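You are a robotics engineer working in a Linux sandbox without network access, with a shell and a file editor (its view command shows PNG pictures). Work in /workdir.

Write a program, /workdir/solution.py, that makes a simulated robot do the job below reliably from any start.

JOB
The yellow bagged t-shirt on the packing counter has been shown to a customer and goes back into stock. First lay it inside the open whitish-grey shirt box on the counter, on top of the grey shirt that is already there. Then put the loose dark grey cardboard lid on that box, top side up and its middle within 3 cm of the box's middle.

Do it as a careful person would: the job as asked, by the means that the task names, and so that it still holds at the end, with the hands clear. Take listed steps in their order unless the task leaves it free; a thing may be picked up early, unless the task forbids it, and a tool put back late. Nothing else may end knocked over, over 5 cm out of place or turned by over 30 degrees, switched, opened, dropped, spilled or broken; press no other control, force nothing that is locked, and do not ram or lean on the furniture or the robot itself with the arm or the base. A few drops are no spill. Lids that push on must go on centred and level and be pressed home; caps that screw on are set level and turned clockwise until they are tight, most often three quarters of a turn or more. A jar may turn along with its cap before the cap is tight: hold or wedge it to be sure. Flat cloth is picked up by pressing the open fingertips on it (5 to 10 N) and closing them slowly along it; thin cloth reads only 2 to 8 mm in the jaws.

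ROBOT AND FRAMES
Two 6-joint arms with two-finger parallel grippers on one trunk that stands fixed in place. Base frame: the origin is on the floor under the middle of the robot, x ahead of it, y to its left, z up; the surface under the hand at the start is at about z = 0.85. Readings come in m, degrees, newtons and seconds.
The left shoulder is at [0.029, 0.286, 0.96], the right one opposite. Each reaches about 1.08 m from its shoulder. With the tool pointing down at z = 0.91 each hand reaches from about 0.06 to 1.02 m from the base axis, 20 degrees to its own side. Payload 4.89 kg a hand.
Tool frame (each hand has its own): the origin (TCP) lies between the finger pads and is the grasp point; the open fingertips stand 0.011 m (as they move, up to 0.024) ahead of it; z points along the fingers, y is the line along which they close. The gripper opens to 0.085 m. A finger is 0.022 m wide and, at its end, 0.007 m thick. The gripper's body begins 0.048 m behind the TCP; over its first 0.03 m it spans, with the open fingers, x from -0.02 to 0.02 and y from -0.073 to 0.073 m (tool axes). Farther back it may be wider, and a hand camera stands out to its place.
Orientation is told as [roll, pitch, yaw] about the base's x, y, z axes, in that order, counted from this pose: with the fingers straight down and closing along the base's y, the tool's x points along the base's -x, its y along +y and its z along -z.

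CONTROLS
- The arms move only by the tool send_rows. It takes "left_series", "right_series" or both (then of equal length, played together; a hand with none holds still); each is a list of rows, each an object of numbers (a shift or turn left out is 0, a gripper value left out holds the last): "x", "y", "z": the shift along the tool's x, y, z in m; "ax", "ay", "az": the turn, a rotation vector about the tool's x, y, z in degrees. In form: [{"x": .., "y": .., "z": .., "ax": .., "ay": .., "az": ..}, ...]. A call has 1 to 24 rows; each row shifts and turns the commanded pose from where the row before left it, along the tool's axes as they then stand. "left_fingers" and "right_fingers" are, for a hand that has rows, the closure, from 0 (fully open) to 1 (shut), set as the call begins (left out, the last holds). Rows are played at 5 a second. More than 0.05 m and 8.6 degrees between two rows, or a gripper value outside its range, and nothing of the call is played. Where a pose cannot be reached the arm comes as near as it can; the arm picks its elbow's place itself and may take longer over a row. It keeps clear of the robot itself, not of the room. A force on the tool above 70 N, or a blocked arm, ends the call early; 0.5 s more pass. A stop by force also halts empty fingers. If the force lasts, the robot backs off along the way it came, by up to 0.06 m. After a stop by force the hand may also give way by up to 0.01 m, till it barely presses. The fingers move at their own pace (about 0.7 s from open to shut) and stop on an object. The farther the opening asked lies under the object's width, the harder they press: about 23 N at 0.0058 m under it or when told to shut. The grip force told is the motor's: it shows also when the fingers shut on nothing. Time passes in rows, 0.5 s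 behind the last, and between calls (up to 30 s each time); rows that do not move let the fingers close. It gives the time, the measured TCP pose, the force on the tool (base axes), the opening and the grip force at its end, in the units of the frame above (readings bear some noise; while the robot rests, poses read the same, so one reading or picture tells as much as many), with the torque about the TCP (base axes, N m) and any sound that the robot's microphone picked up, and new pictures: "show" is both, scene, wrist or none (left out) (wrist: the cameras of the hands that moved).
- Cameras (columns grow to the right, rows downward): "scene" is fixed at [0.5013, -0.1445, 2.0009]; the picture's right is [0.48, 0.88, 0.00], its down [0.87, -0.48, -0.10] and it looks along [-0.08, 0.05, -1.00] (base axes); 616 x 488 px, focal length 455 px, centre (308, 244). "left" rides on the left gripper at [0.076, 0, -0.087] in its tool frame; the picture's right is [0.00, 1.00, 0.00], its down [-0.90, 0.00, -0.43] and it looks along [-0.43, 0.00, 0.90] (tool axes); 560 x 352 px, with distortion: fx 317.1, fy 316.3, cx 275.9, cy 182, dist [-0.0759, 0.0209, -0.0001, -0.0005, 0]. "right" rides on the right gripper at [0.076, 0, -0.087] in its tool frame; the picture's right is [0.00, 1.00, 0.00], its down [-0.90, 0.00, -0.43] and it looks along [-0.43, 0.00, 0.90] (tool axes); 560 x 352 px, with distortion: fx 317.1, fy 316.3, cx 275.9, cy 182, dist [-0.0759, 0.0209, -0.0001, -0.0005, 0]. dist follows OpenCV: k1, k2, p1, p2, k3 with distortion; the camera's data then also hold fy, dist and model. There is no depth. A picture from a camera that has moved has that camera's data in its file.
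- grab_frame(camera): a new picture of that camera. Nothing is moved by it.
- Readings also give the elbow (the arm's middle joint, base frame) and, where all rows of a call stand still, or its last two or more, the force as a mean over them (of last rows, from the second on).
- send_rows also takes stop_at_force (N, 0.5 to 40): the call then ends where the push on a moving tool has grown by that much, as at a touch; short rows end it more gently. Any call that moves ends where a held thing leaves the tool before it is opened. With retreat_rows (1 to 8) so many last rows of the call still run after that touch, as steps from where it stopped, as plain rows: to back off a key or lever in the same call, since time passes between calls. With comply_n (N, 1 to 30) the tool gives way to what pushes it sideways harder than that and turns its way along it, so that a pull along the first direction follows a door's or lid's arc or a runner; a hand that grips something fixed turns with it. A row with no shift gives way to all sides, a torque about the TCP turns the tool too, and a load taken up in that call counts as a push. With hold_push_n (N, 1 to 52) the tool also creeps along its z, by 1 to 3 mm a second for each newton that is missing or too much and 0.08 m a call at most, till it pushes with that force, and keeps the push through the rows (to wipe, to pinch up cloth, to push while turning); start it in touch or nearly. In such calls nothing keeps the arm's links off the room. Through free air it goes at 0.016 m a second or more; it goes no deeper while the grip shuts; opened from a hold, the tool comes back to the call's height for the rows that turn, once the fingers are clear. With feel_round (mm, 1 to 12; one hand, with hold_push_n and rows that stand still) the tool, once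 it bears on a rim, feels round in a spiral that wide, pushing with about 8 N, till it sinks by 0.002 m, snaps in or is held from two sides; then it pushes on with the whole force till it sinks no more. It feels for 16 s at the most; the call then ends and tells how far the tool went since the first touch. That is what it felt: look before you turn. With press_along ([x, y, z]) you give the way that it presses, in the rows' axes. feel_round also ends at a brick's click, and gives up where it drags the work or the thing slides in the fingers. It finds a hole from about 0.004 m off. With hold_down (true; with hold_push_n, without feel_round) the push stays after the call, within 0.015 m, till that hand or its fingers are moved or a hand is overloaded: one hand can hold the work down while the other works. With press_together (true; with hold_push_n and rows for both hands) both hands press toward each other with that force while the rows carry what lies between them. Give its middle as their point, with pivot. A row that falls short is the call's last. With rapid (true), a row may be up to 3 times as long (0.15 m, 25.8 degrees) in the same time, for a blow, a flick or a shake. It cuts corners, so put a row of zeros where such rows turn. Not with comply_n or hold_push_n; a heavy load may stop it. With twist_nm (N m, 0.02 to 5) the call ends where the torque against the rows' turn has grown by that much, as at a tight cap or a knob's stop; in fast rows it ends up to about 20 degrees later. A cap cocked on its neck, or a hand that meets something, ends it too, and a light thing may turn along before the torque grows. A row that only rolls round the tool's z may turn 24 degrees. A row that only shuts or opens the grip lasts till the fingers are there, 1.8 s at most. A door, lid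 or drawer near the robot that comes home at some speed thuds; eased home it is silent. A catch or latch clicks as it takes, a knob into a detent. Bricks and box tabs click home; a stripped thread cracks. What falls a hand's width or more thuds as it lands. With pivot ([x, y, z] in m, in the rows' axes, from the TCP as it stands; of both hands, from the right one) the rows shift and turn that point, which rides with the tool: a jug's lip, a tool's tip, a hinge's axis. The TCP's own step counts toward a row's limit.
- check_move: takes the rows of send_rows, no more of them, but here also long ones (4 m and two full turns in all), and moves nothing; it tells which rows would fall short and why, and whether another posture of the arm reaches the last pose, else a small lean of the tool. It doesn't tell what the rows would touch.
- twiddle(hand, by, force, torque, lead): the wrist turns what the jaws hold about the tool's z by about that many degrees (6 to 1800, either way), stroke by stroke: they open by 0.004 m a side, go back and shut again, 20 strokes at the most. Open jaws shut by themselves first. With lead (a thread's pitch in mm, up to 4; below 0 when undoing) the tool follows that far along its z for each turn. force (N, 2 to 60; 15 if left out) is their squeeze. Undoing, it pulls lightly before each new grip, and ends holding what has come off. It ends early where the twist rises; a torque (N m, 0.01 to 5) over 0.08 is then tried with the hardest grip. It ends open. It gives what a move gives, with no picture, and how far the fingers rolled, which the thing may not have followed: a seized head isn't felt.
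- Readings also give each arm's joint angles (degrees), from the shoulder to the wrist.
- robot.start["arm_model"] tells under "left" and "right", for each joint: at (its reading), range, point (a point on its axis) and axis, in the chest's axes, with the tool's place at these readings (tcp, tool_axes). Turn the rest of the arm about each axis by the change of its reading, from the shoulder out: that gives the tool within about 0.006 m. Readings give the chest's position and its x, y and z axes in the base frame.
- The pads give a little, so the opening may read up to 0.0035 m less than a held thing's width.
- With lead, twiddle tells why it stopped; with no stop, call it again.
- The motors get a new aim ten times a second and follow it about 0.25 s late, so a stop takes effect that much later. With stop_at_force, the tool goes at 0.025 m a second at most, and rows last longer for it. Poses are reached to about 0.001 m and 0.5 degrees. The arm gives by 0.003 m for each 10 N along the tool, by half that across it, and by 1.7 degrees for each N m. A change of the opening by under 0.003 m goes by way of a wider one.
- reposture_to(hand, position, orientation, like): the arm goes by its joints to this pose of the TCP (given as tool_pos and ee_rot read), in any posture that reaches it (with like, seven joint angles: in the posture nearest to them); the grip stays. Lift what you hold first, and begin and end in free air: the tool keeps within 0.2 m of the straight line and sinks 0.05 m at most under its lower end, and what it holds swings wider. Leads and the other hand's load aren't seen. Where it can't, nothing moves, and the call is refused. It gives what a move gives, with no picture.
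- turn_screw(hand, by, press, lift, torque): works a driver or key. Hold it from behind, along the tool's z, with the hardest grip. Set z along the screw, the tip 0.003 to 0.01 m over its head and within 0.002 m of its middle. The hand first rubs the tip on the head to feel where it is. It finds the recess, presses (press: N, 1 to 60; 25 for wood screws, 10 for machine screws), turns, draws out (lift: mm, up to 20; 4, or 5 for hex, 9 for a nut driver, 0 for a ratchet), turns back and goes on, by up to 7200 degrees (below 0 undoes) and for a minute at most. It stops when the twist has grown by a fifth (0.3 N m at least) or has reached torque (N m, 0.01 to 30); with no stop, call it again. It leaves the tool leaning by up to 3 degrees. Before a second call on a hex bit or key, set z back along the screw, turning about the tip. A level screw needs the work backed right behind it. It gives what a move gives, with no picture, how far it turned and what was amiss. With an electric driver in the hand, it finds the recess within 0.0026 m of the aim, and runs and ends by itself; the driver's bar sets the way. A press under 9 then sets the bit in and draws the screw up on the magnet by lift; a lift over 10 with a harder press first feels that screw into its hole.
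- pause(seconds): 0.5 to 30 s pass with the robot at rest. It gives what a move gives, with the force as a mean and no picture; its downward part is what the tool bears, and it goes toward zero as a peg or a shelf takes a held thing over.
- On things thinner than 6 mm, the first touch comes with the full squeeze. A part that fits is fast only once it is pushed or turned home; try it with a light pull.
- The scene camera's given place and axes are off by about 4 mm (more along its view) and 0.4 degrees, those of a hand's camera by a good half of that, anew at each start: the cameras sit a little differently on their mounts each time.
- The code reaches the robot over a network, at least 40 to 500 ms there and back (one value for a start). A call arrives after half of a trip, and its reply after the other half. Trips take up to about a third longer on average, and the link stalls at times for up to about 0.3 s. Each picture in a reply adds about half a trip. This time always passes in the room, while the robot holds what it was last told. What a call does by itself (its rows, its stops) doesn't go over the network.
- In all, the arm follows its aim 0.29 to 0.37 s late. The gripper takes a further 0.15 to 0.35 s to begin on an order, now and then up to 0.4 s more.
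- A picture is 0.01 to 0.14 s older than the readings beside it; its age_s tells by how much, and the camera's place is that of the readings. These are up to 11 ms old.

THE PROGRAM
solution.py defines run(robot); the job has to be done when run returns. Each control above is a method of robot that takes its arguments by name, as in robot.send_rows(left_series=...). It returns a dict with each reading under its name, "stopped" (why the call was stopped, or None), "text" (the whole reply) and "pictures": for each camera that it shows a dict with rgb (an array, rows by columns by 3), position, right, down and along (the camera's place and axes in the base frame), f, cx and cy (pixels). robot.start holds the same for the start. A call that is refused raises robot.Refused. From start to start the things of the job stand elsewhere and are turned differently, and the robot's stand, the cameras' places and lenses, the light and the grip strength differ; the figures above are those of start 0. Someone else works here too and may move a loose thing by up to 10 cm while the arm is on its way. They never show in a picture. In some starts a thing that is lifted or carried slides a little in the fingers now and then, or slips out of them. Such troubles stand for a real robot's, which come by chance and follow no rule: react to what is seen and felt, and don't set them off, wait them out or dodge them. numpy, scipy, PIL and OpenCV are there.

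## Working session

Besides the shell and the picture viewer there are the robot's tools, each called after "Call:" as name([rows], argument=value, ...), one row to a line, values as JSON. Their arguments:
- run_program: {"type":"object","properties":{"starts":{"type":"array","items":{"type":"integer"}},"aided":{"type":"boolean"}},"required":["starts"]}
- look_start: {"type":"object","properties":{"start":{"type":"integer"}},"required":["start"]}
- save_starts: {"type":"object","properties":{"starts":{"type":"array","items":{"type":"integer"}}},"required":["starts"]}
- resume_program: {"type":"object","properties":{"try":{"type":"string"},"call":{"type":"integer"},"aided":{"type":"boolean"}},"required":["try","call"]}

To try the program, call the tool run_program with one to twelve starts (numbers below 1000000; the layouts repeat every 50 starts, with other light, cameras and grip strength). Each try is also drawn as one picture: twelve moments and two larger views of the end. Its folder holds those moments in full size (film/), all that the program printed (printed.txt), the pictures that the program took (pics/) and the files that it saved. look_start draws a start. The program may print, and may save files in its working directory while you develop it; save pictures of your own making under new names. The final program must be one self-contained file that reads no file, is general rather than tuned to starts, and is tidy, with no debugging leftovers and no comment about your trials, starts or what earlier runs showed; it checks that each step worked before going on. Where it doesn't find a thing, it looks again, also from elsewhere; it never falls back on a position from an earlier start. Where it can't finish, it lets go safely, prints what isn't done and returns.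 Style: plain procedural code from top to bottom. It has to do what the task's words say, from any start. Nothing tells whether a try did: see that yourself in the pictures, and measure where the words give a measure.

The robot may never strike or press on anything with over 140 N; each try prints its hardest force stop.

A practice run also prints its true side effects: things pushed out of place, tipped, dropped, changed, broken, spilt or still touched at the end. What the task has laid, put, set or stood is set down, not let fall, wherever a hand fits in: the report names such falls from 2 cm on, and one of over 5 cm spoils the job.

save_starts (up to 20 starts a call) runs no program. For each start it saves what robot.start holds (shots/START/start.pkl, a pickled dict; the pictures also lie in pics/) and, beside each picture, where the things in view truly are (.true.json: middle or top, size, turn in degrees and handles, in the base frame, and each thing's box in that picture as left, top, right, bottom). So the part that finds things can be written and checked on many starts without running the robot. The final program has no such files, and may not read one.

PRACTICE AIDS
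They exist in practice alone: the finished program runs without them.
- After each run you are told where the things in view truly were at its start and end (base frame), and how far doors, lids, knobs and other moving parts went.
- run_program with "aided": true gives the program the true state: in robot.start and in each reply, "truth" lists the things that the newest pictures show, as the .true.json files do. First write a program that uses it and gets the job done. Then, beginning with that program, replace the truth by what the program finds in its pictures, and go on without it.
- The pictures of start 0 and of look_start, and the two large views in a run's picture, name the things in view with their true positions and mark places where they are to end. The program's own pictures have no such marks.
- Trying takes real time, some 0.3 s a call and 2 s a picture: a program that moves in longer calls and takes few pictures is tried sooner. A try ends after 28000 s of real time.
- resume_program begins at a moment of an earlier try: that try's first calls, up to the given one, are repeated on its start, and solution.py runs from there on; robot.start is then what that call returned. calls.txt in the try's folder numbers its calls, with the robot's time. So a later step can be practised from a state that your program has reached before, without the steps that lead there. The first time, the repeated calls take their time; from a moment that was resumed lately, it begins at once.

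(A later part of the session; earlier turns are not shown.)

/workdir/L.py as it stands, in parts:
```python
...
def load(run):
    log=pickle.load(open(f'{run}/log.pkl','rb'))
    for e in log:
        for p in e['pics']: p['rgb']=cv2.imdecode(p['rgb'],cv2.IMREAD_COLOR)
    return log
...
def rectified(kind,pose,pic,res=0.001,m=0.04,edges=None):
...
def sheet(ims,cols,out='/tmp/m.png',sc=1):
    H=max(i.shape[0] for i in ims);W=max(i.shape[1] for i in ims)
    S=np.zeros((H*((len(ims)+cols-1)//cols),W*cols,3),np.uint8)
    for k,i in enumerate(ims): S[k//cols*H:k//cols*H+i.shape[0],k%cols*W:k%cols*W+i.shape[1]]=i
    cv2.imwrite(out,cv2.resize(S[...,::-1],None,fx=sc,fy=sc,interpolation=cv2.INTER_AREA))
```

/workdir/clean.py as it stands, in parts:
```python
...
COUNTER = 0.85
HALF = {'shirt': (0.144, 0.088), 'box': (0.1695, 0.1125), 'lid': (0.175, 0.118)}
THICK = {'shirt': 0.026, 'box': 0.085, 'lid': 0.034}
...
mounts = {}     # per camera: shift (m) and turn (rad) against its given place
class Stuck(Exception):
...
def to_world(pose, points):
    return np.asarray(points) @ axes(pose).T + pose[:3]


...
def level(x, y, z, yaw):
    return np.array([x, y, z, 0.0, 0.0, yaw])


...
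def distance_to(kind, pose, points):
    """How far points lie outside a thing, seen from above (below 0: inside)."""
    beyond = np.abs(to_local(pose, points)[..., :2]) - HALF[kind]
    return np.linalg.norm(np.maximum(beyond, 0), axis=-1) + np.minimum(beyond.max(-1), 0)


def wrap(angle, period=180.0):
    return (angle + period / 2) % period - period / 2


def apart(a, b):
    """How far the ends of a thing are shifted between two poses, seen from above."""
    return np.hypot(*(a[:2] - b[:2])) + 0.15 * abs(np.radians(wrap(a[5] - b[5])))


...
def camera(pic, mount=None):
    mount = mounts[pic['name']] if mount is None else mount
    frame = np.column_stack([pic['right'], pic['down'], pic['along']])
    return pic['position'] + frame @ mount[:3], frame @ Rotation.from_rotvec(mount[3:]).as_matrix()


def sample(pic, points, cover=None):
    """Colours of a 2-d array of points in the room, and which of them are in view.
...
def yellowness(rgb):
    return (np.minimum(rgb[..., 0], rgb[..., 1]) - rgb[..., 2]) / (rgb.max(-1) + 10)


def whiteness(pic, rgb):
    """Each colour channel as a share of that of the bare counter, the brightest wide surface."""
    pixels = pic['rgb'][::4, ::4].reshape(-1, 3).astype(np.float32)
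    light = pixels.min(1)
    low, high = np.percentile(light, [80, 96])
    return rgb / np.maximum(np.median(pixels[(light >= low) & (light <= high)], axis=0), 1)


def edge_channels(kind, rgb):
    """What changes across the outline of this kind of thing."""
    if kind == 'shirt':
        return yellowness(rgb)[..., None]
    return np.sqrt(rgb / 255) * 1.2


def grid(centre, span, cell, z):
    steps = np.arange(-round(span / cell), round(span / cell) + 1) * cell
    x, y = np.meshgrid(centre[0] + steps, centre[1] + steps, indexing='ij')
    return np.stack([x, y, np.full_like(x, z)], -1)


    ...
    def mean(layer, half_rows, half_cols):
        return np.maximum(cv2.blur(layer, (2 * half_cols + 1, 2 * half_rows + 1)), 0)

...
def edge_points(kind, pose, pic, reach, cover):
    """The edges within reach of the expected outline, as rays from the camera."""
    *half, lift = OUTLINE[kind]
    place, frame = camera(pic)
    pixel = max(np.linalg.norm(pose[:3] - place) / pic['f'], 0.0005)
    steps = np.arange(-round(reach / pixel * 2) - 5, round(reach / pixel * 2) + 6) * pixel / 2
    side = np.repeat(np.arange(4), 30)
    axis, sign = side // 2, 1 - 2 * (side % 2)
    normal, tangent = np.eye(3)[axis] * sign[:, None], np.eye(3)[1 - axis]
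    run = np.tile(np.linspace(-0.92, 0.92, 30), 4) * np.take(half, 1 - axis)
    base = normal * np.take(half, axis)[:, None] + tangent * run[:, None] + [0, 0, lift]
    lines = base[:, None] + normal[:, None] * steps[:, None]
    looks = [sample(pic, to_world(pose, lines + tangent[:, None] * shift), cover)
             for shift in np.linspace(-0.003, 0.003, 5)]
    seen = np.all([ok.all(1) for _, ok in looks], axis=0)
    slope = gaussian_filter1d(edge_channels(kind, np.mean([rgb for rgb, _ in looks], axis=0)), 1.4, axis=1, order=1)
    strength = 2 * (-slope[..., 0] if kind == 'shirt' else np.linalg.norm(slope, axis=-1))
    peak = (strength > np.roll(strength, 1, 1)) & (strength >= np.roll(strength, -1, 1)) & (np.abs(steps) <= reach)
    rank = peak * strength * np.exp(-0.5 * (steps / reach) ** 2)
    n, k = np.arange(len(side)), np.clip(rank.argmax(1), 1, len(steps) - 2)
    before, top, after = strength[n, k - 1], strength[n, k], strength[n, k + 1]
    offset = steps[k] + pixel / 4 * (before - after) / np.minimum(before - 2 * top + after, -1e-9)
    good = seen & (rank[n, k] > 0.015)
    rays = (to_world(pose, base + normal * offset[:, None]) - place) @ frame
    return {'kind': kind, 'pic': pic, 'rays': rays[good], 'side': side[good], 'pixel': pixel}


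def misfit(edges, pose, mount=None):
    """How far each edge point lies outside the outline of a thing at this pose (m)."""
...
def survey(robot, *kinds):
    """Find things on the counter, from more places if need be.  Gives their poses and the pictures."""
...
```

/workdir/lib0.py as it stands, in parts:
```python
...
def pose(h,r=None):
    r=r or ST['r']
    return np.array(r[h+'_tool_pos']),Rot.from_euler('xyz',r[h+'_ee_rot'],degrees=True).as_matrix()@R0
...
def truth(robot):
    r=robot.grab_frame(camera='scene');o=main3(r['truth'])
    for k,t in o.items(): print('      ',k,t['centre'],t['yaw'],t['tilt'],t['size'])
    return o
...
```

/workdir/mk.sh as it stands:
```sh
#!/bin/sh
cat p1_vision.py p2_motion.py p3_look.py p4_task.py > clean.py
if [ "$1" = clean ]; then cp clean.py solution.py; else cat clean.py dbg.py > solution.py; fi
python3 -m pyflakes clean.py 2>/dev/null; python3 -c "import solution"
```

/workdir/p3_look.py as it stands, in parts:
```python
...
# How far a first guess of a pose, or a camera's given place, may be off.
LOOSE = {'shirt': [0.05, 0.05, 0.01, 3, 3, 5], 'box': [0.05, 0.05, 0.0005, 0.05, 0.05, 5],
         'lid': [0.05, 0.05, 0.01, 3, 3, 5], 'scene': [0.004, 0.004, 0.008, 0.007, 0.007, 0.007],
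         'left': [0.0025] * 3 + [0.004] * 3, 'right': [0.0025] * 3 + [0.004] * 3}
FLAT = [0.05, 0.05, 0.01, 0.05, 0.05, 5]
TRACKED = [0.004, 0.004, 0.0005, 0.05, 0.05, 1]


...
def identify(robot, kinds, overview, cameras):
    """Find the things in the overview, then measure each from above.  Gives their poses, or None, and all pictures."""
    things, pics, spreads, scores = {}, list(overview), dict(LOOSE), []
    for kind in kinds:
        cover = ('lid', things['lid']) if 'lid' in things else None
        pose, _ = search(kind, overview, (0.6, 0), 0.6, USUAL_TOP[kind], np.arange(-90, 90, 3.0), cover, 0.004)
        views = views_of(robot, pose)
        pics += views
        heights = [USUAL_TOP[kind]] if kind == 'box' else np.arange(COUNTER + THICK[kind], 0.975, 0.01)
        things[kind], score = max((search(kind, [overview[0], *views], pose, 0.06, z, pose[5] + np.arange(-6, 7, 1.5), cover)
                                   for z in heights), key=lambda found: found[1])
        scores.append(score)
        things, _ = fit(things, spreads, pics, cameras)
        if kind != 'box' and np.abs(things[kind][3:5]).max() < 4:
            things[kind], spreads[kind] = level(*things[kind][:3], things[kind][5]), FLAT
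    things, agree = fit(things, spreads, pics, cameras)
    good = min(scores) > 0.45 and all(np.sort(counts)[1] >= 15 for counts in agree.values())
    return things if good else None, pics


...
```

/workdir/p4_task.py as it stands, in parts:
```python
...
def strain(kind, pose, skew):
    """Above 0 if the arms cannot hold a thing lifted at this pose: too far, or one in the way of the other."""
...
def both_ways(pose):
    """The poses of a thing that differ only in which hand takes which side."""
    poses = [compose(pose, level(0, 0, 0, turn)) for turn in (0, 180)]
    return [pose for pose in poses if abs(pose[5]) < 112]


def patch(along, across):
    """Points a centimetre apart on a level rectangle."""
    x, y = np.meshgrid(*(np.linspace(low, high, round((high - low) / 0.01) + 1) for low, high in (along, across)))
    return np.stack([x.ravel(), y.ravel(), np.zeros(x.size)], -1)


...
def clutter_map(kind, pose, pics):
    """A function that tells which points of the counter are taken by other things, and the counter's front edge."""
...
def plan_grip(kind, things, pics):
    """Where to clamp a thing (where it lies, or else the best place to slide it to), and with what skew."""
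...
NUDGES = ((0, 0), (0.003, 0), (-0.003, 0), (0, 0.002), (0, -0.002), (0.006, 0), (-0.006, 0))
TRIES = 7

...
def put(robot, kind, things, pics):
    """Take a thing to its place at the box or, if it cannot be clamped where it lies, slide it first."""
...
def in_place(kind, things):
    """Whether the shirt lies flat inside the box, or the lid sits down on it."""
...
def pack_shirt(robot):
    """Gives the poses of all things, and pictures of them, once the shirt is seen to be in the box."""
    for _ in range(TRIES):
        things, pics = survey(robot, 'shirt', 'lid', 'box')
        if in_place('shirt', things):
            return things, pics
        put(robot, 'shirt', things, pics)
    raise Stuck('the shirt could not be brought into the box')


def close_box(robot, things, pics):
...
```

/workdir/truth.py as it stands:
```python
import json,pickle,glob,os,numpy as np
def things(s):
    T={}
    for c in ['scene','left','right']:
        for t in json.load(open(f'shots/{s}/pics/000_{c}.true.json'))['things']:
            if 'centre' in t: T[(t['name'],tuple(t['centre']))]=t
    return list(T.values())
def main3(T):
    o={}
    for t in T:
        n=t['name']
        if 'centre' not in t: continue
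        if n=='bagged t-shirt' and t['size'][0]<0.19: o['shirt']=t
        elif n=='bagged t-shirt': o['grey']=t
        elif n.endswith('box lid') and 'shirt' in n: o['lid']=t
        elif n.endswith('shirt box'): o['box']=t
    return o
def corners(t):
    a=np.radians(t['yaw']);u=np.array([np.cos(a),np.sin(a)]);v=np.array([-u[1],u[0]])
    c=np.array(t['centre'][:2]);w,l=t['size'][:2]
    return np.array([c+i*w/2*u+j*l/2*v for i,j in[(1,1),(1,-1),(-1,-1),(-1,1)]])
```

```bash
cd /workdir && ls runs/020_start62 runs/020_start62/film; cat runs/020_start70/log.txt | grep -v '    \.' | grep -E "SURVEY|STOP|->" | cut -c1-170 | head -70
```

```text
runs/020_start62:
calls.txt
film
film.png
log.pkl
log.txt
pics
printed.txt
solution.py

runs/020_start62/film:
00_0s.png
01_29s.png
02_100s.png
03_112s.png
04_149s.png
05_190s.png
06_259s.png
07_316s.png
08_401s.png
09_461s.png
10_581s.png
11_643s.png
  61.9 SURVEY 7 shirt[0.2 1.4 0.5 | 0.0 0.1 0.0 tilt0] lid[0.5 0.8 1.1 | 0.0 0.0 -0.1 tilt0] box[-0.2 0.6 0.9 | -0.0 -0.0 -0.2 tilt0]
  61.9 in_place -> False F -0.3 -0.8 half 0.3629
  61.9 plan_grip -> 0.5709 0.3100 0.8765 0.0 0.1 -35.0 skew 0 F -0.3 -0.8 half 0.3629
 103.4 STOP stopped in row 3 (left hand): the force on the tool changed  {'left': '0.6125 0.3647 0.9014 -11.7 0.1 -35.0', 'right': '0.5321 0.2543 0.9010 11.8 -0.1 -34.7'}
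 103.4 clamp -> None F -0.3 1.3 half 0.0941
 103.4 put -> None F -0.3 1.3 half 0.0941
 165.2 SURVEY 7 shirt[0.4 3.3 -9.6 | 1.7 -4.9 -1.3 tilt0] lid[0.3 0.8 1.3 | 0.0 0.0 -0.0 tilt0] box[-0.1 0.7 0.8 | 0.0 -0.0 -0.2 tilt0]
 165.2 in_place -> False F -0.1 0.3 half 0.3710
 165.2 plan_grip -> 0.6452 0.2885 0.8664 1.7 -4.9 -35.3 skew 0 F -0.1 0.3 half 0.3710
 195.2 STOP stopped in row 3 (right hand): the force on the tool changed {'left': '0.6845 0.3526 0.8919 -10.6 -4.9 -35.3', 'right': '0.6011 0.2287 0.8874 13.8 -4.6 -35.8'
 195.2 clamp -> None F -0.8 0.7 half 0.1004
 195.2 put -> None F -0.8 0.7 half 0.1004
 259.3 SURVEY 7 shirt[1.1 2.8 -9.1 | 1.9 -4.7 -1.4 tilt0] lid[0.3 0.7 1.2 | 0.0 0.0 -0.0 tilt0] box[0.1 0.5 0.9 | 0.0 -0.0 -0.2 tilt0]
 259.3 in_place -> False F -0.2 0.4 half 0.3648
 259.3 plan_grip -> 0.6455 0.2887 0.8669 1.9 -4.7 -35.4 skew 0 F -0.2 0.4 half 0.3648
 284.2 STOP stopped in row 3 (right hand): the force on the tool changed {'left': '0.6847 0.3455 0.8904 -10.2 -4.7 -35.3', 'right': '0.6059 0.2320 0.8872 14.1 -5.0 -35.3'
 284.2 clamp -> None F -0.1 1.1 half 0.0947
 284.2 put -> None F -0.1 1.1 half 0.0947
 344.2 SURVEY 7 shirt[1.1 3.2 -9.3 | 1.8 -4.9 -1.4 tilt0] lid[0.3 0.8 1.6 | 0.0 0.0 -0.0 tilt0] box[-0.1 0.6 1.0 | -0.0 0.0 -0.2 tilt0]
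 344.2 in_place -> False F 0.6 0.7 half 0.3648
 344.2 plan_grip -> 0.6457 0.2890 0.8667 1.8 -4.9 -35.4 skew 0 F 0.6 0.7 half 0.3648
 368.1 STOP stopped in row 3 (left hand): the force on the tool changed  {'left': '0.6853 0.3485 0.8896 -10.0 -4.7 -35.6', 'right': '0.6013 0.2324 0.8877 13.5 -4.7 -35.1'
 368.1 clamp -> None F -0.1 0.2 half 0.0973
 368.1 put -> None F -0.1 0.2 half 0.0973
 428.7 SURVEY 7 shirt[1.0 3.3 -9.4 | 1.7 -4.9 -1.4 tilt0] lid[0.4 0.8 1.2 | 0.0 0.0 -0.0 tilt0] box[-0.1 0.5 0.8 | 0.0 0.0 -0.1 tilt0]
 428.7 in_place -> False F -0.4 -0.5 half 0.3661
 428.7 plan_grip -> 0.6457 0.2891 0.8666 1.7 -4.9 -35.4 skew 0 F -0.4 -0.5 half 0.3661
 453.2 STOP stopped in row 3 (right hand): the force on the tool changed {'left': '0.6820 0.3467 0.8926 -10.3 -5.0 -35.2', 'right': '0.6080 0.2314 0.8875 14.0 -5.0 -35.5'
 453.2 clamp -> None F -0.1 1.8 half 0.0942
 453.2 put -> None F -0.1 1.8 half 0.0942
 516.0 SURVEY 7 shirt[1.0 3.5 -9.1 | 1.7 -4.6 -1.3 tilt0] lid[0.4 0.9 1.5 | 0.0 0.0 -0.0 tilt0] box[0.1 0.5 0.6 | 0.0 0.0 -0.2 tilt0]
 516.0 in_place -> False F -0.5 -0.8 half 0.3668
 516.0 plan_grip -> 0.6458 0.2894 0.8669 1.7 -4.6 -35.3 skew 0 F -0.5 -0.8 half 0.3668
 540.4 STOP stopped in row 3 (right hand): the force on the tool changed {'left': '0.6878 0.3458 0.8894 -10.4 -4.4 -35.4', 'right': '0.6020 0.2324 0.8875 13.5 -4.6 -35.3'
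 557.6 clamp -> 0.0000 -0.0000 0.0079 -0.0 0.0 -0.1 F 17.4 0.3 half 0.0876
 559.3 STOP stopped in row 4 (right hand): the held thing left the tool; {'left': '0.6829 0.3403 0.9247 -9.8 -3.6 -35.0', 'right': '0.6112 0.2401 0.9185 11.5 -3.2 -34.9'}
 563.7 STOP stopped in row 5 (right hand): the held thing left the tool; {'left': '0.6824 0.3392 1.0058 -11.2 -0.3 -34.7', 'right': '0.6105 0.2398 1.0051 8.7 0.1 -34.7'} 
 569.5 STOP stopped in row 7 (right hand): the held thing left the tool; {'left': '0.5570 0.3391 1.0204 -10.7 -0.3 -34.4', 'right': '0.4855 0.2398 1.0212 7.9 0.3 -34.4'} 
 580.1 look_at_box ->  F 14.3 -1.6 half 0.0879
 588.4 STOP stopped in row 8 (right hand): the held thing left the tool; {'left': '0.5137 0.0647 1.0070 -10.1 0.0 0.9', 'right': '0.5133 -0.0577 1.0096 7.3 0.4 0.7'} []
 616.6 STOP stopped in row 1 (right hand): the held thing left the tool; {'left': '0.5205 0.0612 0.9413 -8.2 -0.3 1.4', 'right': '0.5199 -0.0601 0.9433 7.7 0.4 1.1'} []
 626.6 lower -> 0.9128339064379243 F 14.2 -1.3 half 0.0879
 626.6 set_in -> True F 14.2 -1.3 half 0.0879
 628.2 STOP stopped in row 4 (right hand): the held thing left the tool; {'left': '0.5219 0.0607 0.9272 -7.4 -0.5 0.7', 'right': '0.5200 -0.0609 0.9276 8.3 0.3 0.4'} []
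 633.2 let_go -> None F 0.6 -0.7 half 0.1000
 633.2 put -> None F 0.6 -0.7 half 0.1000
 688.6 SURVEY 7 shirt[0.1 1.2 5.0 | 0.0 0.0 -0.4 tilt0] lid[0.4 0.7 1.1 | 0.0 0.0 0.0 tilt0] box[0.4 1.0 0.9 | 0.0 -0.0 0.0 tilt0]
 688.6 in_place -> True F -0.5 1.1 half 0.3596
 688.6 plan_grip -> 0.5304 -0.3193 0.9261 0.0 0.0 0.0 skew 0 F -0.5 1.1 half 0.3596
 710.6 STOP stopped in row 3 (left hand): the force on the tool changed  {'left': '0.5333 -0.2144 0.9367 -11.9 0.1 0.1', 'right': '0.5272 -0.4198 0.9374 12.3 0.3 0.1'} []
 728.6 clamp -> -0.0006 0.0000 0.0077 0.0 0.0 -0.5 F 16.3 0.8 half 0.1169
 740.3 look_at_box ->  F 12.6 -0.7 half 0.1170
 773.1 lower -> 0.9372069084150432 F 12.9 6.6 half 0.1171
 773.1 set_in -> True F 12.9 6.6 half 0.1171
 778.7 let_go -> None F -0.2 0.4 half 0.1336
 778.7 put -> None F -0.2 0.4 half 0.1336
 798.0 SURVEY 3 lid[-0.7 0.5 2.6 | -0.0 -0.0 0.1 tilt0]
 798.0 in_place -> True F 0.2 0.6 half 0.3541
```

```bash
cd /workdir && export OMP_NUM_THREADS=1 OPENBLAS_NUM_THREADS=1 && cat > /tmp/a.py <<'E'
import sys; sys.path.insert(0,'/workdir')
from L import *
ims=[]
for run,idx in (('runs/020_start62',2),('runs/020_start70',1)):
    log=[e for e in load(run) if e['what']=='survey']
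    e=log[idx]
    mounts.update(e['mounts'])
    T=e['pics'][-1]['T']['shirt']; F=e['things']['shirt']
    print(run,np.round(T,3),np.round(F,3),{k:np.round(v*1000,1) for k,v in mounts.items()})
    for p in e['pics']:
        ed=edge_points('shirt',F,p,0.004,None)
        if len(ed['side'])<10: continue
        mT=misfit(ed,T)*1000; mF=misfit(ed,F)*1000
        print(p['name'],np.round(p['position'],2),'T',[f"{mT[ed['side']==s].mean():.1f}({(ed['side']==s).sum()})" if (ed['side']==s).any() else '-' for s in range(4)],'F',[f"{mF[ed['side']==s].mean():.1f}" if (ed['side']==s).any() else '-' for s in range(4)])
        ims.append(rectified('shirt',T,p,edges=ed))
sheet(ims,4)
E
python3 /tmp/a.py
```

```text
runs/020_start62 [ 0.568  0.261  0.876  0.     0.    51.   ] [ 0.568  0.263  0.866  0.769 -4.145 49.494] {'scene': array([ 6.5, -4.2,  4.2,  2.2,  0. ,  8.6]), 'left': array([-0.1,  1.5,  3.1, -0.4,  1.8,  4.5]), 'right': array([ 2.3,  0.1,  2.2, -1.7, -0.8,  4.1])}
scene [ 0.83 -0.07  1.94] T ['2.3(29)', '-2.5(30)', '-2.8(30)', '2.4(30)'] F ['0.4', '1.4', '0.6', '-0.1']
left [0.58 0.26 1.28] T ['0.3(28)', '-9.7(30)', '-1.3(30)', '1.7(15)'] F ['-1.4', '-0.0', '-0.1', '2.2']
left [0.58 0.26 1.28] T ['0.9(29)', '-10.1(30)', '-1.3(30)', '1.7(15)'] F ['-0.9', '-0.3', '-0.1', '2.2']
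left [0.58 0.26 1.28] T ['1.1(29)', '-10.3(30)', '-1.0(30)', '1.2(16)'] F ['-0.8', '-0.5', '0.2', '1.9']
left [ 0.64 -0.04  1.33] T ['-', '-0.3(16)', '-', '2.5(29)'] F ['-', '-0.8', '-', '-0.5']
right [ 0.64 -0.04  1.33] T ['-', '-0.5(11)', '-', '1.6(5)'] F ['-', '-0.9', '-', '-1.2']
runs/020_start70 [  0.643   0.286   0.876   0.      0.    -34.   ] [  0.645   0.289   0.866   1.659  -4.878 -35.33 ] {'scene': array([-5.6, -0.4,  9.7, -1.4, 10.5,  7.6]), 'left': array([ 0.6, -2.9,  3.6, -7.1, -3.2,  3.6]), 'right': array([ 2.3, -0.8,  0.2, -5. , -0.2,  1.9])}
scene [ 0.6  -0.24  1.96] T ['1.0(28)', '-10.4(30)', '1.6(19)', '1.3(30)'] F ['0.8', '-1.1', '0.7', '0.7']
left [0.65 0.28 1.28] T ['-0.1(29)', '-9.1(30)', '2.2(30)', '-1.6(14)'] F ['-1.3', '0.1', '0.2', '1.6']
left [0.65 0.28 1.28] T ['-0.1(29)', '-9.3(30)', '1.9(30)', '-1.3(13)'] F ['-1.3', '-0.2', '-0.1', '1.7']
left [ 0.52 -0.01  1.34] T ['-', '-8.9(11)', '-', '1.1(26)'] F ['-', '1.5', '-', '-1.5']
right [ 0.52 -0.02  1.33] T ['-1.0(6)', '-', '-', '3.9(5)'] F ['-0.3', '-', '-', '3.6']
```

View /tmp/m.png

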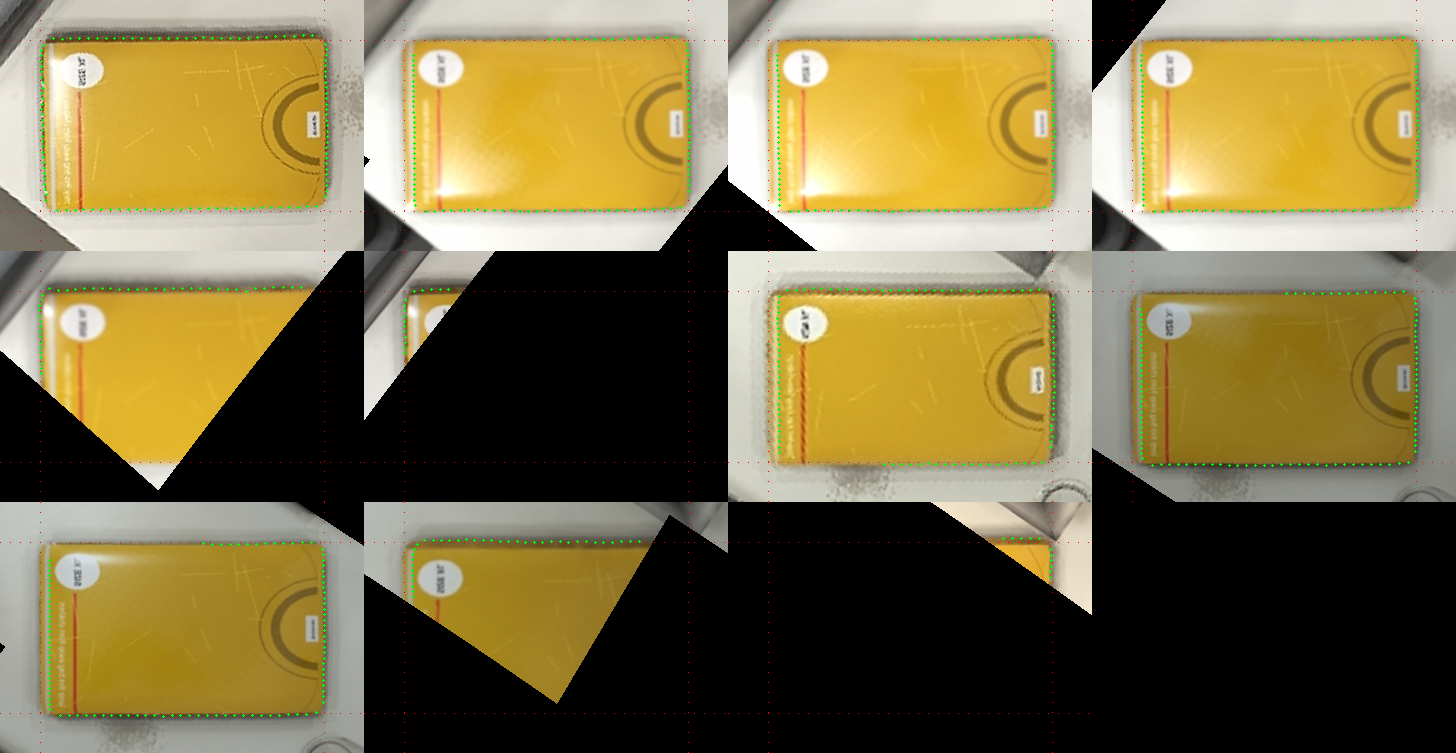

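```bash
cd /workdir && export OMP_NUM_THREADS=1 OPENBLAS_NUM_THREADS=1 && cat > /tmp/a.py <<'E'
import sys; sys.path.insert(0,'/workdir')
from L import *
import truth
print(sorted({round(truth.main3(truth.things(s))['shirt']['centre'][2],4) for s in range(40)}))
W=700;H=330
ims=[]
for name in ('scene','hand'):
  for end in (0,1):
    im=np.full((H,W,3),255,np.uint8)
    for k in range(-25,16,5): cv2.line(im,(int((k+25)*17),0),(int((k+25)*17),H),(200,200,200) if k else (255,0,0),1)
    ims.append(im)
for run in sorted(glob.glob('runs/020*')+glob.glob('runs/018*')):
    e=[e for e in load(run) if e['what']=='survey'][0]
    if 'T' not in e['pics'][0]: continue
    mounts.update(e['mounts'])
    T=e['pics'][0]['T']['shirt']
    for p in e['pics']:
        if p['name']!='scene' and np.hypot(*(p['position'][:2]-T[:2]))>0.1: continue
        s=np.arange(-25,15,0.5)/1000
        prof=[];red=[]
        for sg in (1,-1):
            P=np.stack(np.broadcast_arrays(sg*(0.1418+s)[None],np.linspace(-.03,.03,20)[:,None],-0.008),-1)
            rgb,seen=sample(p,to_world(T,P)); prof.append(yellowness(rgb.mean(0)) if seen.all() else None)
            P=np.stack(np.broadcast_arrays(sg*np.linspace(.1,.12,20)[None],np.linspace(-.03,.03,20)[:,None],-0.0),-1)
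            rgb,seen=sample(p,to_world(T,P)); m=rgb.mean(0); red.append(np.ptp(m[:,1]/(m[:,0]+1)))
        hem=int(np.argmax(red))
        for k,pr in enumerate(prof):
            if pr is None: continue
            im=ims[(0 if p['name']=='scene' else 2)+int(k!=hem)]
            cv2.polylines(im,[np.int32(np.c_[(s*1000+25)*17,H-20-pr*400])],False,tuple(int(c) for c in np.random.randint(0,200,3)),1)
sheet(ims,2)
E
python3 /tmp/a.py
```

```text
[0.863]
```

View /tmp/m.png

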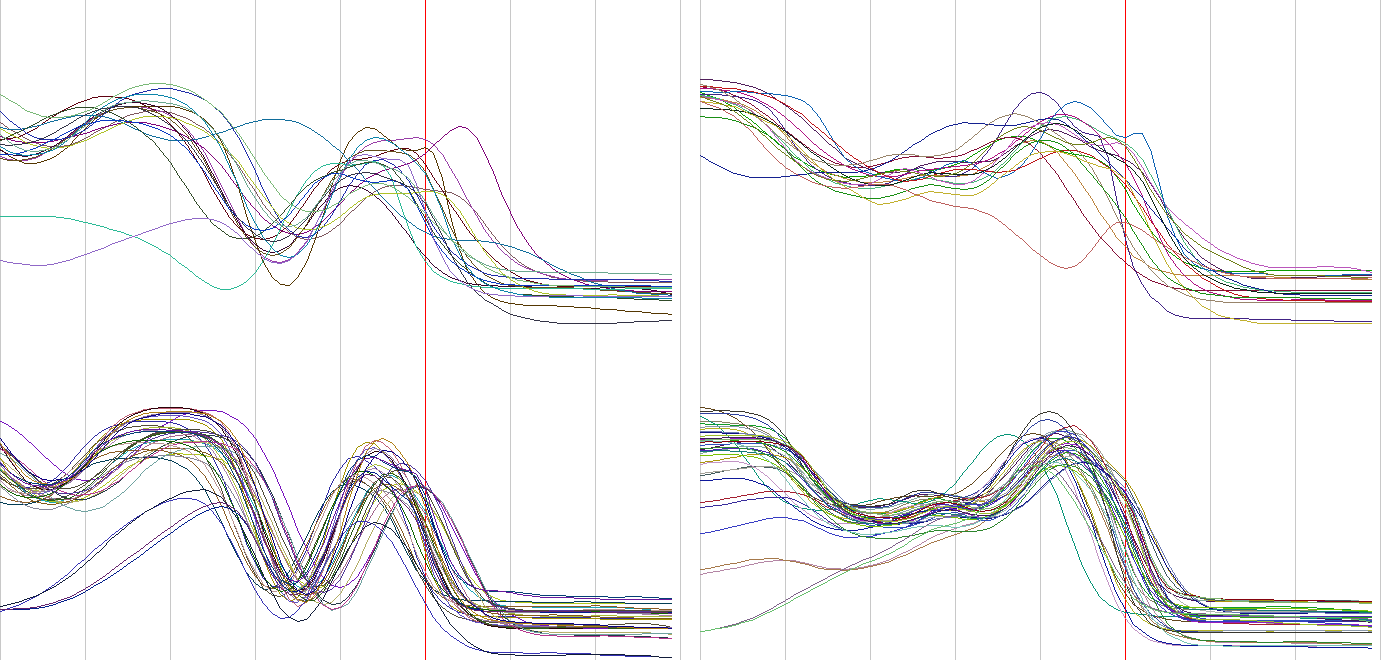

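```bash
cd /workdir && export OMP_NUM_THREADS=1 OPENBLAS_NUM_THREADS=1 && python3 - <<'E'
import re
s=open('p1_vision.py').read()
s=s.replace("""    slope = gaussian_filter1d(edge_channels(kind, np.mean([rgb for rgb, _ in looks], axis=0)), 1.4, axis=1, order=1)
""","""    channels = edge_channels(kind, np.mean([rgb for rgb, _ in looks], axis=0))
    if kind == 'shirt':
        # A pale strip runs close to the bag's end, so only the outermost fall of the yellow counts.
        channels = np.maximum.accumulate(channels[:, ::-1], axis=1)[:, ::-1]
    slope = gaussian_filter1d(channels, 1.4, axis=1, order=1)
""")
open('p1_vision.py','w').write(s)
s=open('p3_look.py').read()
s=s.replace("""        if kind != 'box' and np.abs(things[kind][3:5]).max() < 4:
            things[kind], spreads[kind] = level(*things[kind][:3], things[kind][5]), FLAT
""","""        x, y, z, roll, pitch, yaw = things[kind]
        if z < COUNTER + THICK[kind] + 0.007:
            things[kind], spreads[kind] = level(x, y, COUNTER + THICK[kind], yaw), ON_COUNTER
        elif max(abs(roll), abs(pitch)) < 4:
            things[kind], spreads[kind] = level(x, y, z, yaw), FLAT
""")
s=s.replace("""LOOSE = {'shirt': [0.05, 0.05, 0.01, 3, 3, 5], 'box': [0.05, 0.05, 0.0005, 0.05, 0.05, 5],
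         'lid': [0.05, 0.05, 0.01, 3, 3, 5], 'scene': [0.004, 0.004, 0.008, 0.007, 0.007, 0.007],
         'left': [0.0025] * 3 + [0.004] * 3, 'right': [0.0025] * 3 + [0.004] * 3}
FLAT = [0.05, 0.05, 0.01, 0.05, 0.05, 5]
TRACKED = [0.004, 0.004, 0.0005, 0.05, 0.05, 1]
""","""FREE = [0.05, 0.05, 0.01, 3, 3, 5]
FLAT = [0.05, 0.05, 0.01, 0.05, 0.05, 5]
ON_COUNTER = [0.05, 0.05, 0.0005, 0.05, 0.05, 5]
TRACKED = [0.004, 0.004, 0.0005, 0.05, 0.05, 1]
HAND_MOUNT = [0.0025, 0.0025, 0.0025, 0.004, 0.004, 0.004]
LOOSE = {'shirt': FREE, 'lid': FREE, 'box': ON_COUNTER, 'left': HAND_MOUNT, 'right': HAND_MOUNT,
         'scene': [0.004, 0.004, 0.008, 0.007, 0.007, 0.007]}
""")
open('p3_look.py','w').write(s)
E
cat p1_vision.py p2_motion.py p3_look.py p4_task.py > clean.py
cat > /tmp/a.py <<'E'
import sys; sys.path.insert(0,'/workdir')
from L import *
ims=[]
for run in ['runs/020_start61','runs/020_start62','runs/020_start64','runs/020_start65']:
    e=[e for e in load(run) if e['what']=='survey'][0]
    mounts.update(e['mounts'])
    points = grid((0.6, 0), 0.8, 0.005, COUNTER)
    bare = np.zeros(points.shape[:2], bool)
    for pic in e['pics']:
        rgb, seen = sample(pic, points)
        share = whiteness(pic, rgb)
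        bare |= cv2.erode((seen & (share.min(-1) > 0.68) & (np.ptp(share, axis=-1) < 0.12)).astype(np.uint8), np.ones((3, 3), np.uint8)) > 0
    rgb,seen=sample(e['pics'][0],points)
    a=(rgb*seen[...,None]).astype(np.uint8)
    b=np.repeat(bare[...,None],3,-1).astype(np.uint8)*255
    edge=e['pics'][0]['T']['lid'][0]-.183
    b[int((edge+.2)/.005),::3]=(255,0,0)
    ims+= [a[::-1,::-1],b[::-1,::-1]]
sheet(ims,4,sc=1.1)
E
python3 /tmp/a.py
```

```text
(no output)
```

View /tmp/m.png

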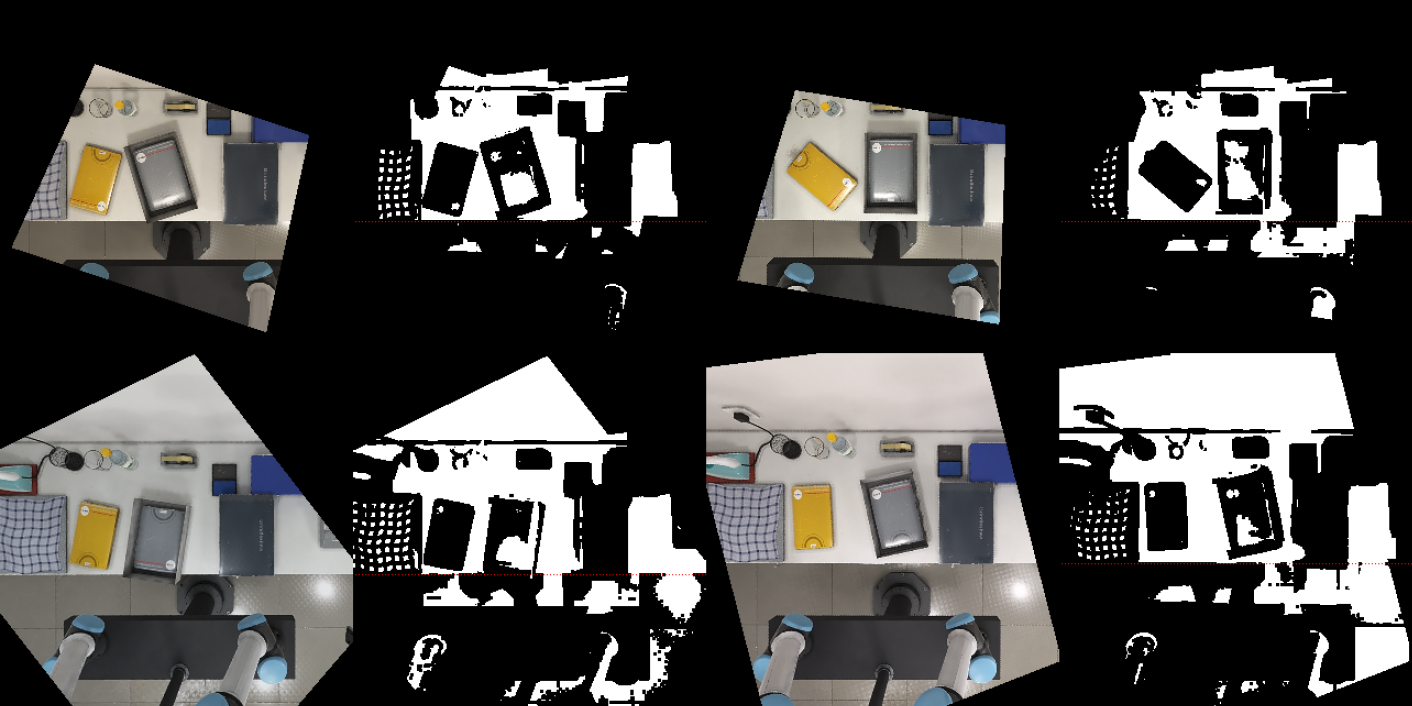

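```bash
cd /workdir && export OMP_NUM_THREADS=1 OPENBLAS_NUM_THREADS=1 && python3 - <<'E'
s=open('p4_task.py').read()
s=s.replace("""    bare = np.zeros(points.shape[:2], bool)
    for pic in pics:
        rgb, seen = sample(pic, points)
        share = whiteness(pic, rgb)
        bare |= cv2.erode((seen & (share.min(-1) > 0.68) & (np.ptp(share, axis=-1) < 0.12)).astype(np.uint8),
                          np.ones((3, 3), np.uint8)) > 0
    edge = points[np.argmax(cv2.blur(bare.mean(1), (1, 5))[:, 0] > 0.15), 0, 0]
""","""    bare, rise = np.zeros(points.shape[:2], bool), 0
    for pic in pics:
        rgb, seen = sample(pic, points)
        share = whiteness(pic, rgb)
        white = seen & (share.min(-1) > 0.68) & (np.ptp(share, axis=-1) < 0.12)
        bare |= cv2.erode(white.astype(np.uint8), np.ones((3, 3), np.uint8)) > 0
        # The front edge runs across the robot: the counter behind it is brighter than the floor before it.
        step = np.clip(share[2:].min(-1) - share[:-2].min(-1), 0, 0.2)
        rise = rise + (step * (white[2:] & seen[:-2])).sum(1)
    ahead = points[1:-1, 0, 0]
    edge = ahead[np.argmax(rise * (ahead > 0.2) * (ahead < pose[0]))]
""")
open('p4_task.py','w').write(s)
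E
cat p1_vision.py p2_motion.py p3_look.py p4_task.py > clean.py
cat > /tmp/a.py <<'E'
import sys; sys.path.insert(0,'/workdir')
from L import *
import truth
for run in sorted(glob.glob('runs/020*')+glob.glob('runs/018*')+glob.glob('runs/019*')):
    s=int(run.split('start')[1])%50
    true=truth.main3(truth.things(s))['lid']['centre'][0]-.183
    out=[]
    for e in [e for e in load(run) if e['what']=='survey' and 'shirt' in e['kinds']][:2]:
        mounts.update(e['mounts'])
        for k in ('shirt','lid'): out.append(round((clutter_map(k,e['things'][k],e['pics'])[1]-true)*1000))
    print(run,out)
E
python3 /tmp/a.py
```

```text
runs/018_start0 [3, 3, 3, 3]
runs/018_start10 [3, 3, 3, 3]
runs/018_start2 [-2, -2, -2, -2]
runs/018_start3 [-2, -2, -2, -2]
runs/018_start32 [3, 3, 3, 3]
runs/018_start36 [-2, -2, -2, -2]
runs/018_start39 [-2, -2, -2, -2]
runs/018_start7 [-2, -2, -2, -2]
runs/019_start1 [-2, -2, -2, -2]
runs/019_start10 [-2, -2, 3, 3]
runs/019_start53 [-2, -2, -2, -2]
runs/019_start6 [3, 3, -2, -2]
runs/019_start8 [-2, -2, -2, -2]
runs/019_start9 [-2, -2, -2, -2]
runs/020_start61 [-2, -2, -2, -2]
runs/020_start62 [3, 3, 3, 3]
runs/020_start64 [-2, -2, -2, -2]
runs/020_start65 [-2, -2, -2, -2]
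runs/020_start66 [3, 3, 3, 3]
runs/020_start67 [-2, -2, -2, -2]
runs/020_start68 [-2, -2, -2, -2]
runs/020_start69 [-2, -2, -2, -2]
runs/020_start70 [-2, -2, -2, -2]
runs/020_start71 [3, 3, 3, 3]
```

```bash
cd /workdir && export OMP_NUM_THREADS=1 OPENBLAS_NUM_THREADS=1 && timeout 560 python3 ev.py 020_start62,020_start70,020_start61,020_start64
```

```text
020_start61 4 shirt [ 0.6 -0.   6.6] [-0.  0.] -0.2 [29 30 30 30]
020_start64 0 GLOBAL box 51
020_start70 1 LOCAL shirt [  8.8  3.0  0.0 |  0.0  0.0 -0.5]
shirt 7 mean [ 0.2  0.3  0.2  0.   0.  -0.2] sd [0.3 1.2 0.2 0.  0.  0.2] min agree/score [29.  30.  77.1]
lid 10 mean [0.8 1.  1.2 0.  0.  0. ] sd [0.5 0.6 1.  0.  0.  0.1] min agree/score [29. 30. 74.]
box 10 mean [-0.2  0.7  0.9 -0.  -0.  -0.1] sd [0.6 0.3 0.7 0.  0.  0.2] min agree/score [22.  29.  68.4]
shirt_up 3 mean [ 0.1  0.5  5.5  0.   0.  -0.3] sd [0.4 0.6 0.8 0.1 0.  0.1] min agree/score [29.  30.  78.4]
lid_up 3 mean [-0.7  0.2  2.3  0.  -0.   0.1] sd [0.7 0.3 0.5 0.  0.  0.1] min agree/score [27. 30. 77.]
t 6.440373420715332
```

```bash
cd /workdir && export OMP_NUM_THREADS=1 OPENBLAS_NUM_THREADS=1 && python3 - <<'E'
s=open('p4_task.py').read()
s=s.replace("""    for _ in range(TRIES):
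        things, pics = survey(robot, 'shirt', 'lid', 'box')
        if in_place('shirt', things):
            return things, pics
        put(robot, 'shirt', things, pics)
""","""    things, pics = survey(robot, 'shirt', 'lid', 'box')
    for _ in range(TRIES):
        put(robot, 'shirt', things, pics)
        things, pics = survey(robot, 'shirt', 'lid', 'box')
        if in_place('shirt', things):
            return things, pics
""").replace("TRIES = 7","TRIES = 8")
open('p4_task.py','w').write(s)
E
./mk.sh
cat > tmc.py <<'E'
from clean import *
import clean,truth,time
from multiprocessing import Pool
def tp(k,t): return np.array([*t['centre'][:2],t['centre'][2]+THICK[k]/2,0,0,wrap(t['yaw']-90)])
def one(s):
    rng=np.random.default_rng(s);out=[]
    T=truth.things(s);o=truth.main3(T);th={k:tp(k,o[k]) for k in HALF}
    dx,dy=th['lid'][0]-.53,th['lid'][1]+.32
    def is_taken(p): return ((p[:,1]>.495+dy)&(p[:,0]>.347+dx))|(p[:,0]>.81+dx)
    clean.clutter_map=lambda *a:(is_taken,.347+dx)
    body=patch((-.144,.144),(-.088,.088));n=0
    for _ in range(200):
        a=rng.uniform(0,2*np.pi);r=rng.uniform(.04,.1)
        p=th['shirt']+[r*np.cos(a),r*np.sin(a),0,0,0,rng.uniform(-10,10)]
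        w=to_world(p,body)
        if is_taken(w).any() or distance_to('box',th['box'],w).min()<0.003 or w[:,0].min()<.33+dx: continue
        p[5]=wrap(p[5])
        try: q,sk=plan_grip('shirt',{**th,'shirt':p},[]);out.append((s,p,q,sk,min(strain('shirt',b,sk) for b in both_ways(th['box']))))
        except Stuck: out.append((s,p,None,0,0))
        n+=1
        if n==6: break
    return out
with Pool(2) as P: R=sum(P.map(one,range(40),1),[])
print(len(R),'none',sum(r[2] is None for r in R),'slides',sum(r[2] is not None and apart(r[1],r[2])>.001 for r in R),'skew',sum(r[3]!=0 for r in R),'box strain max',max(r[4] for r in R))
for s,p,q,sk,b in R:
    if q is None: print('NONE',s,np.round(p,3))
    elif np.hypot(*(q-p)[:2])>.12: print('long',s,np.round(p[[0,1,5]],3),np.round((q-p)[:2],2),sk)
E
time timeout 560 python3 tmc.py
```

```text
240 none 0 slides 101 skew 21 box strain max -0.03606183637086083
long 12 [ 0.687  0.309 53.985] [-0.13 -0.05] 0
real	1m47.598s
user	2m59.224s
sys	0m0.383s
```

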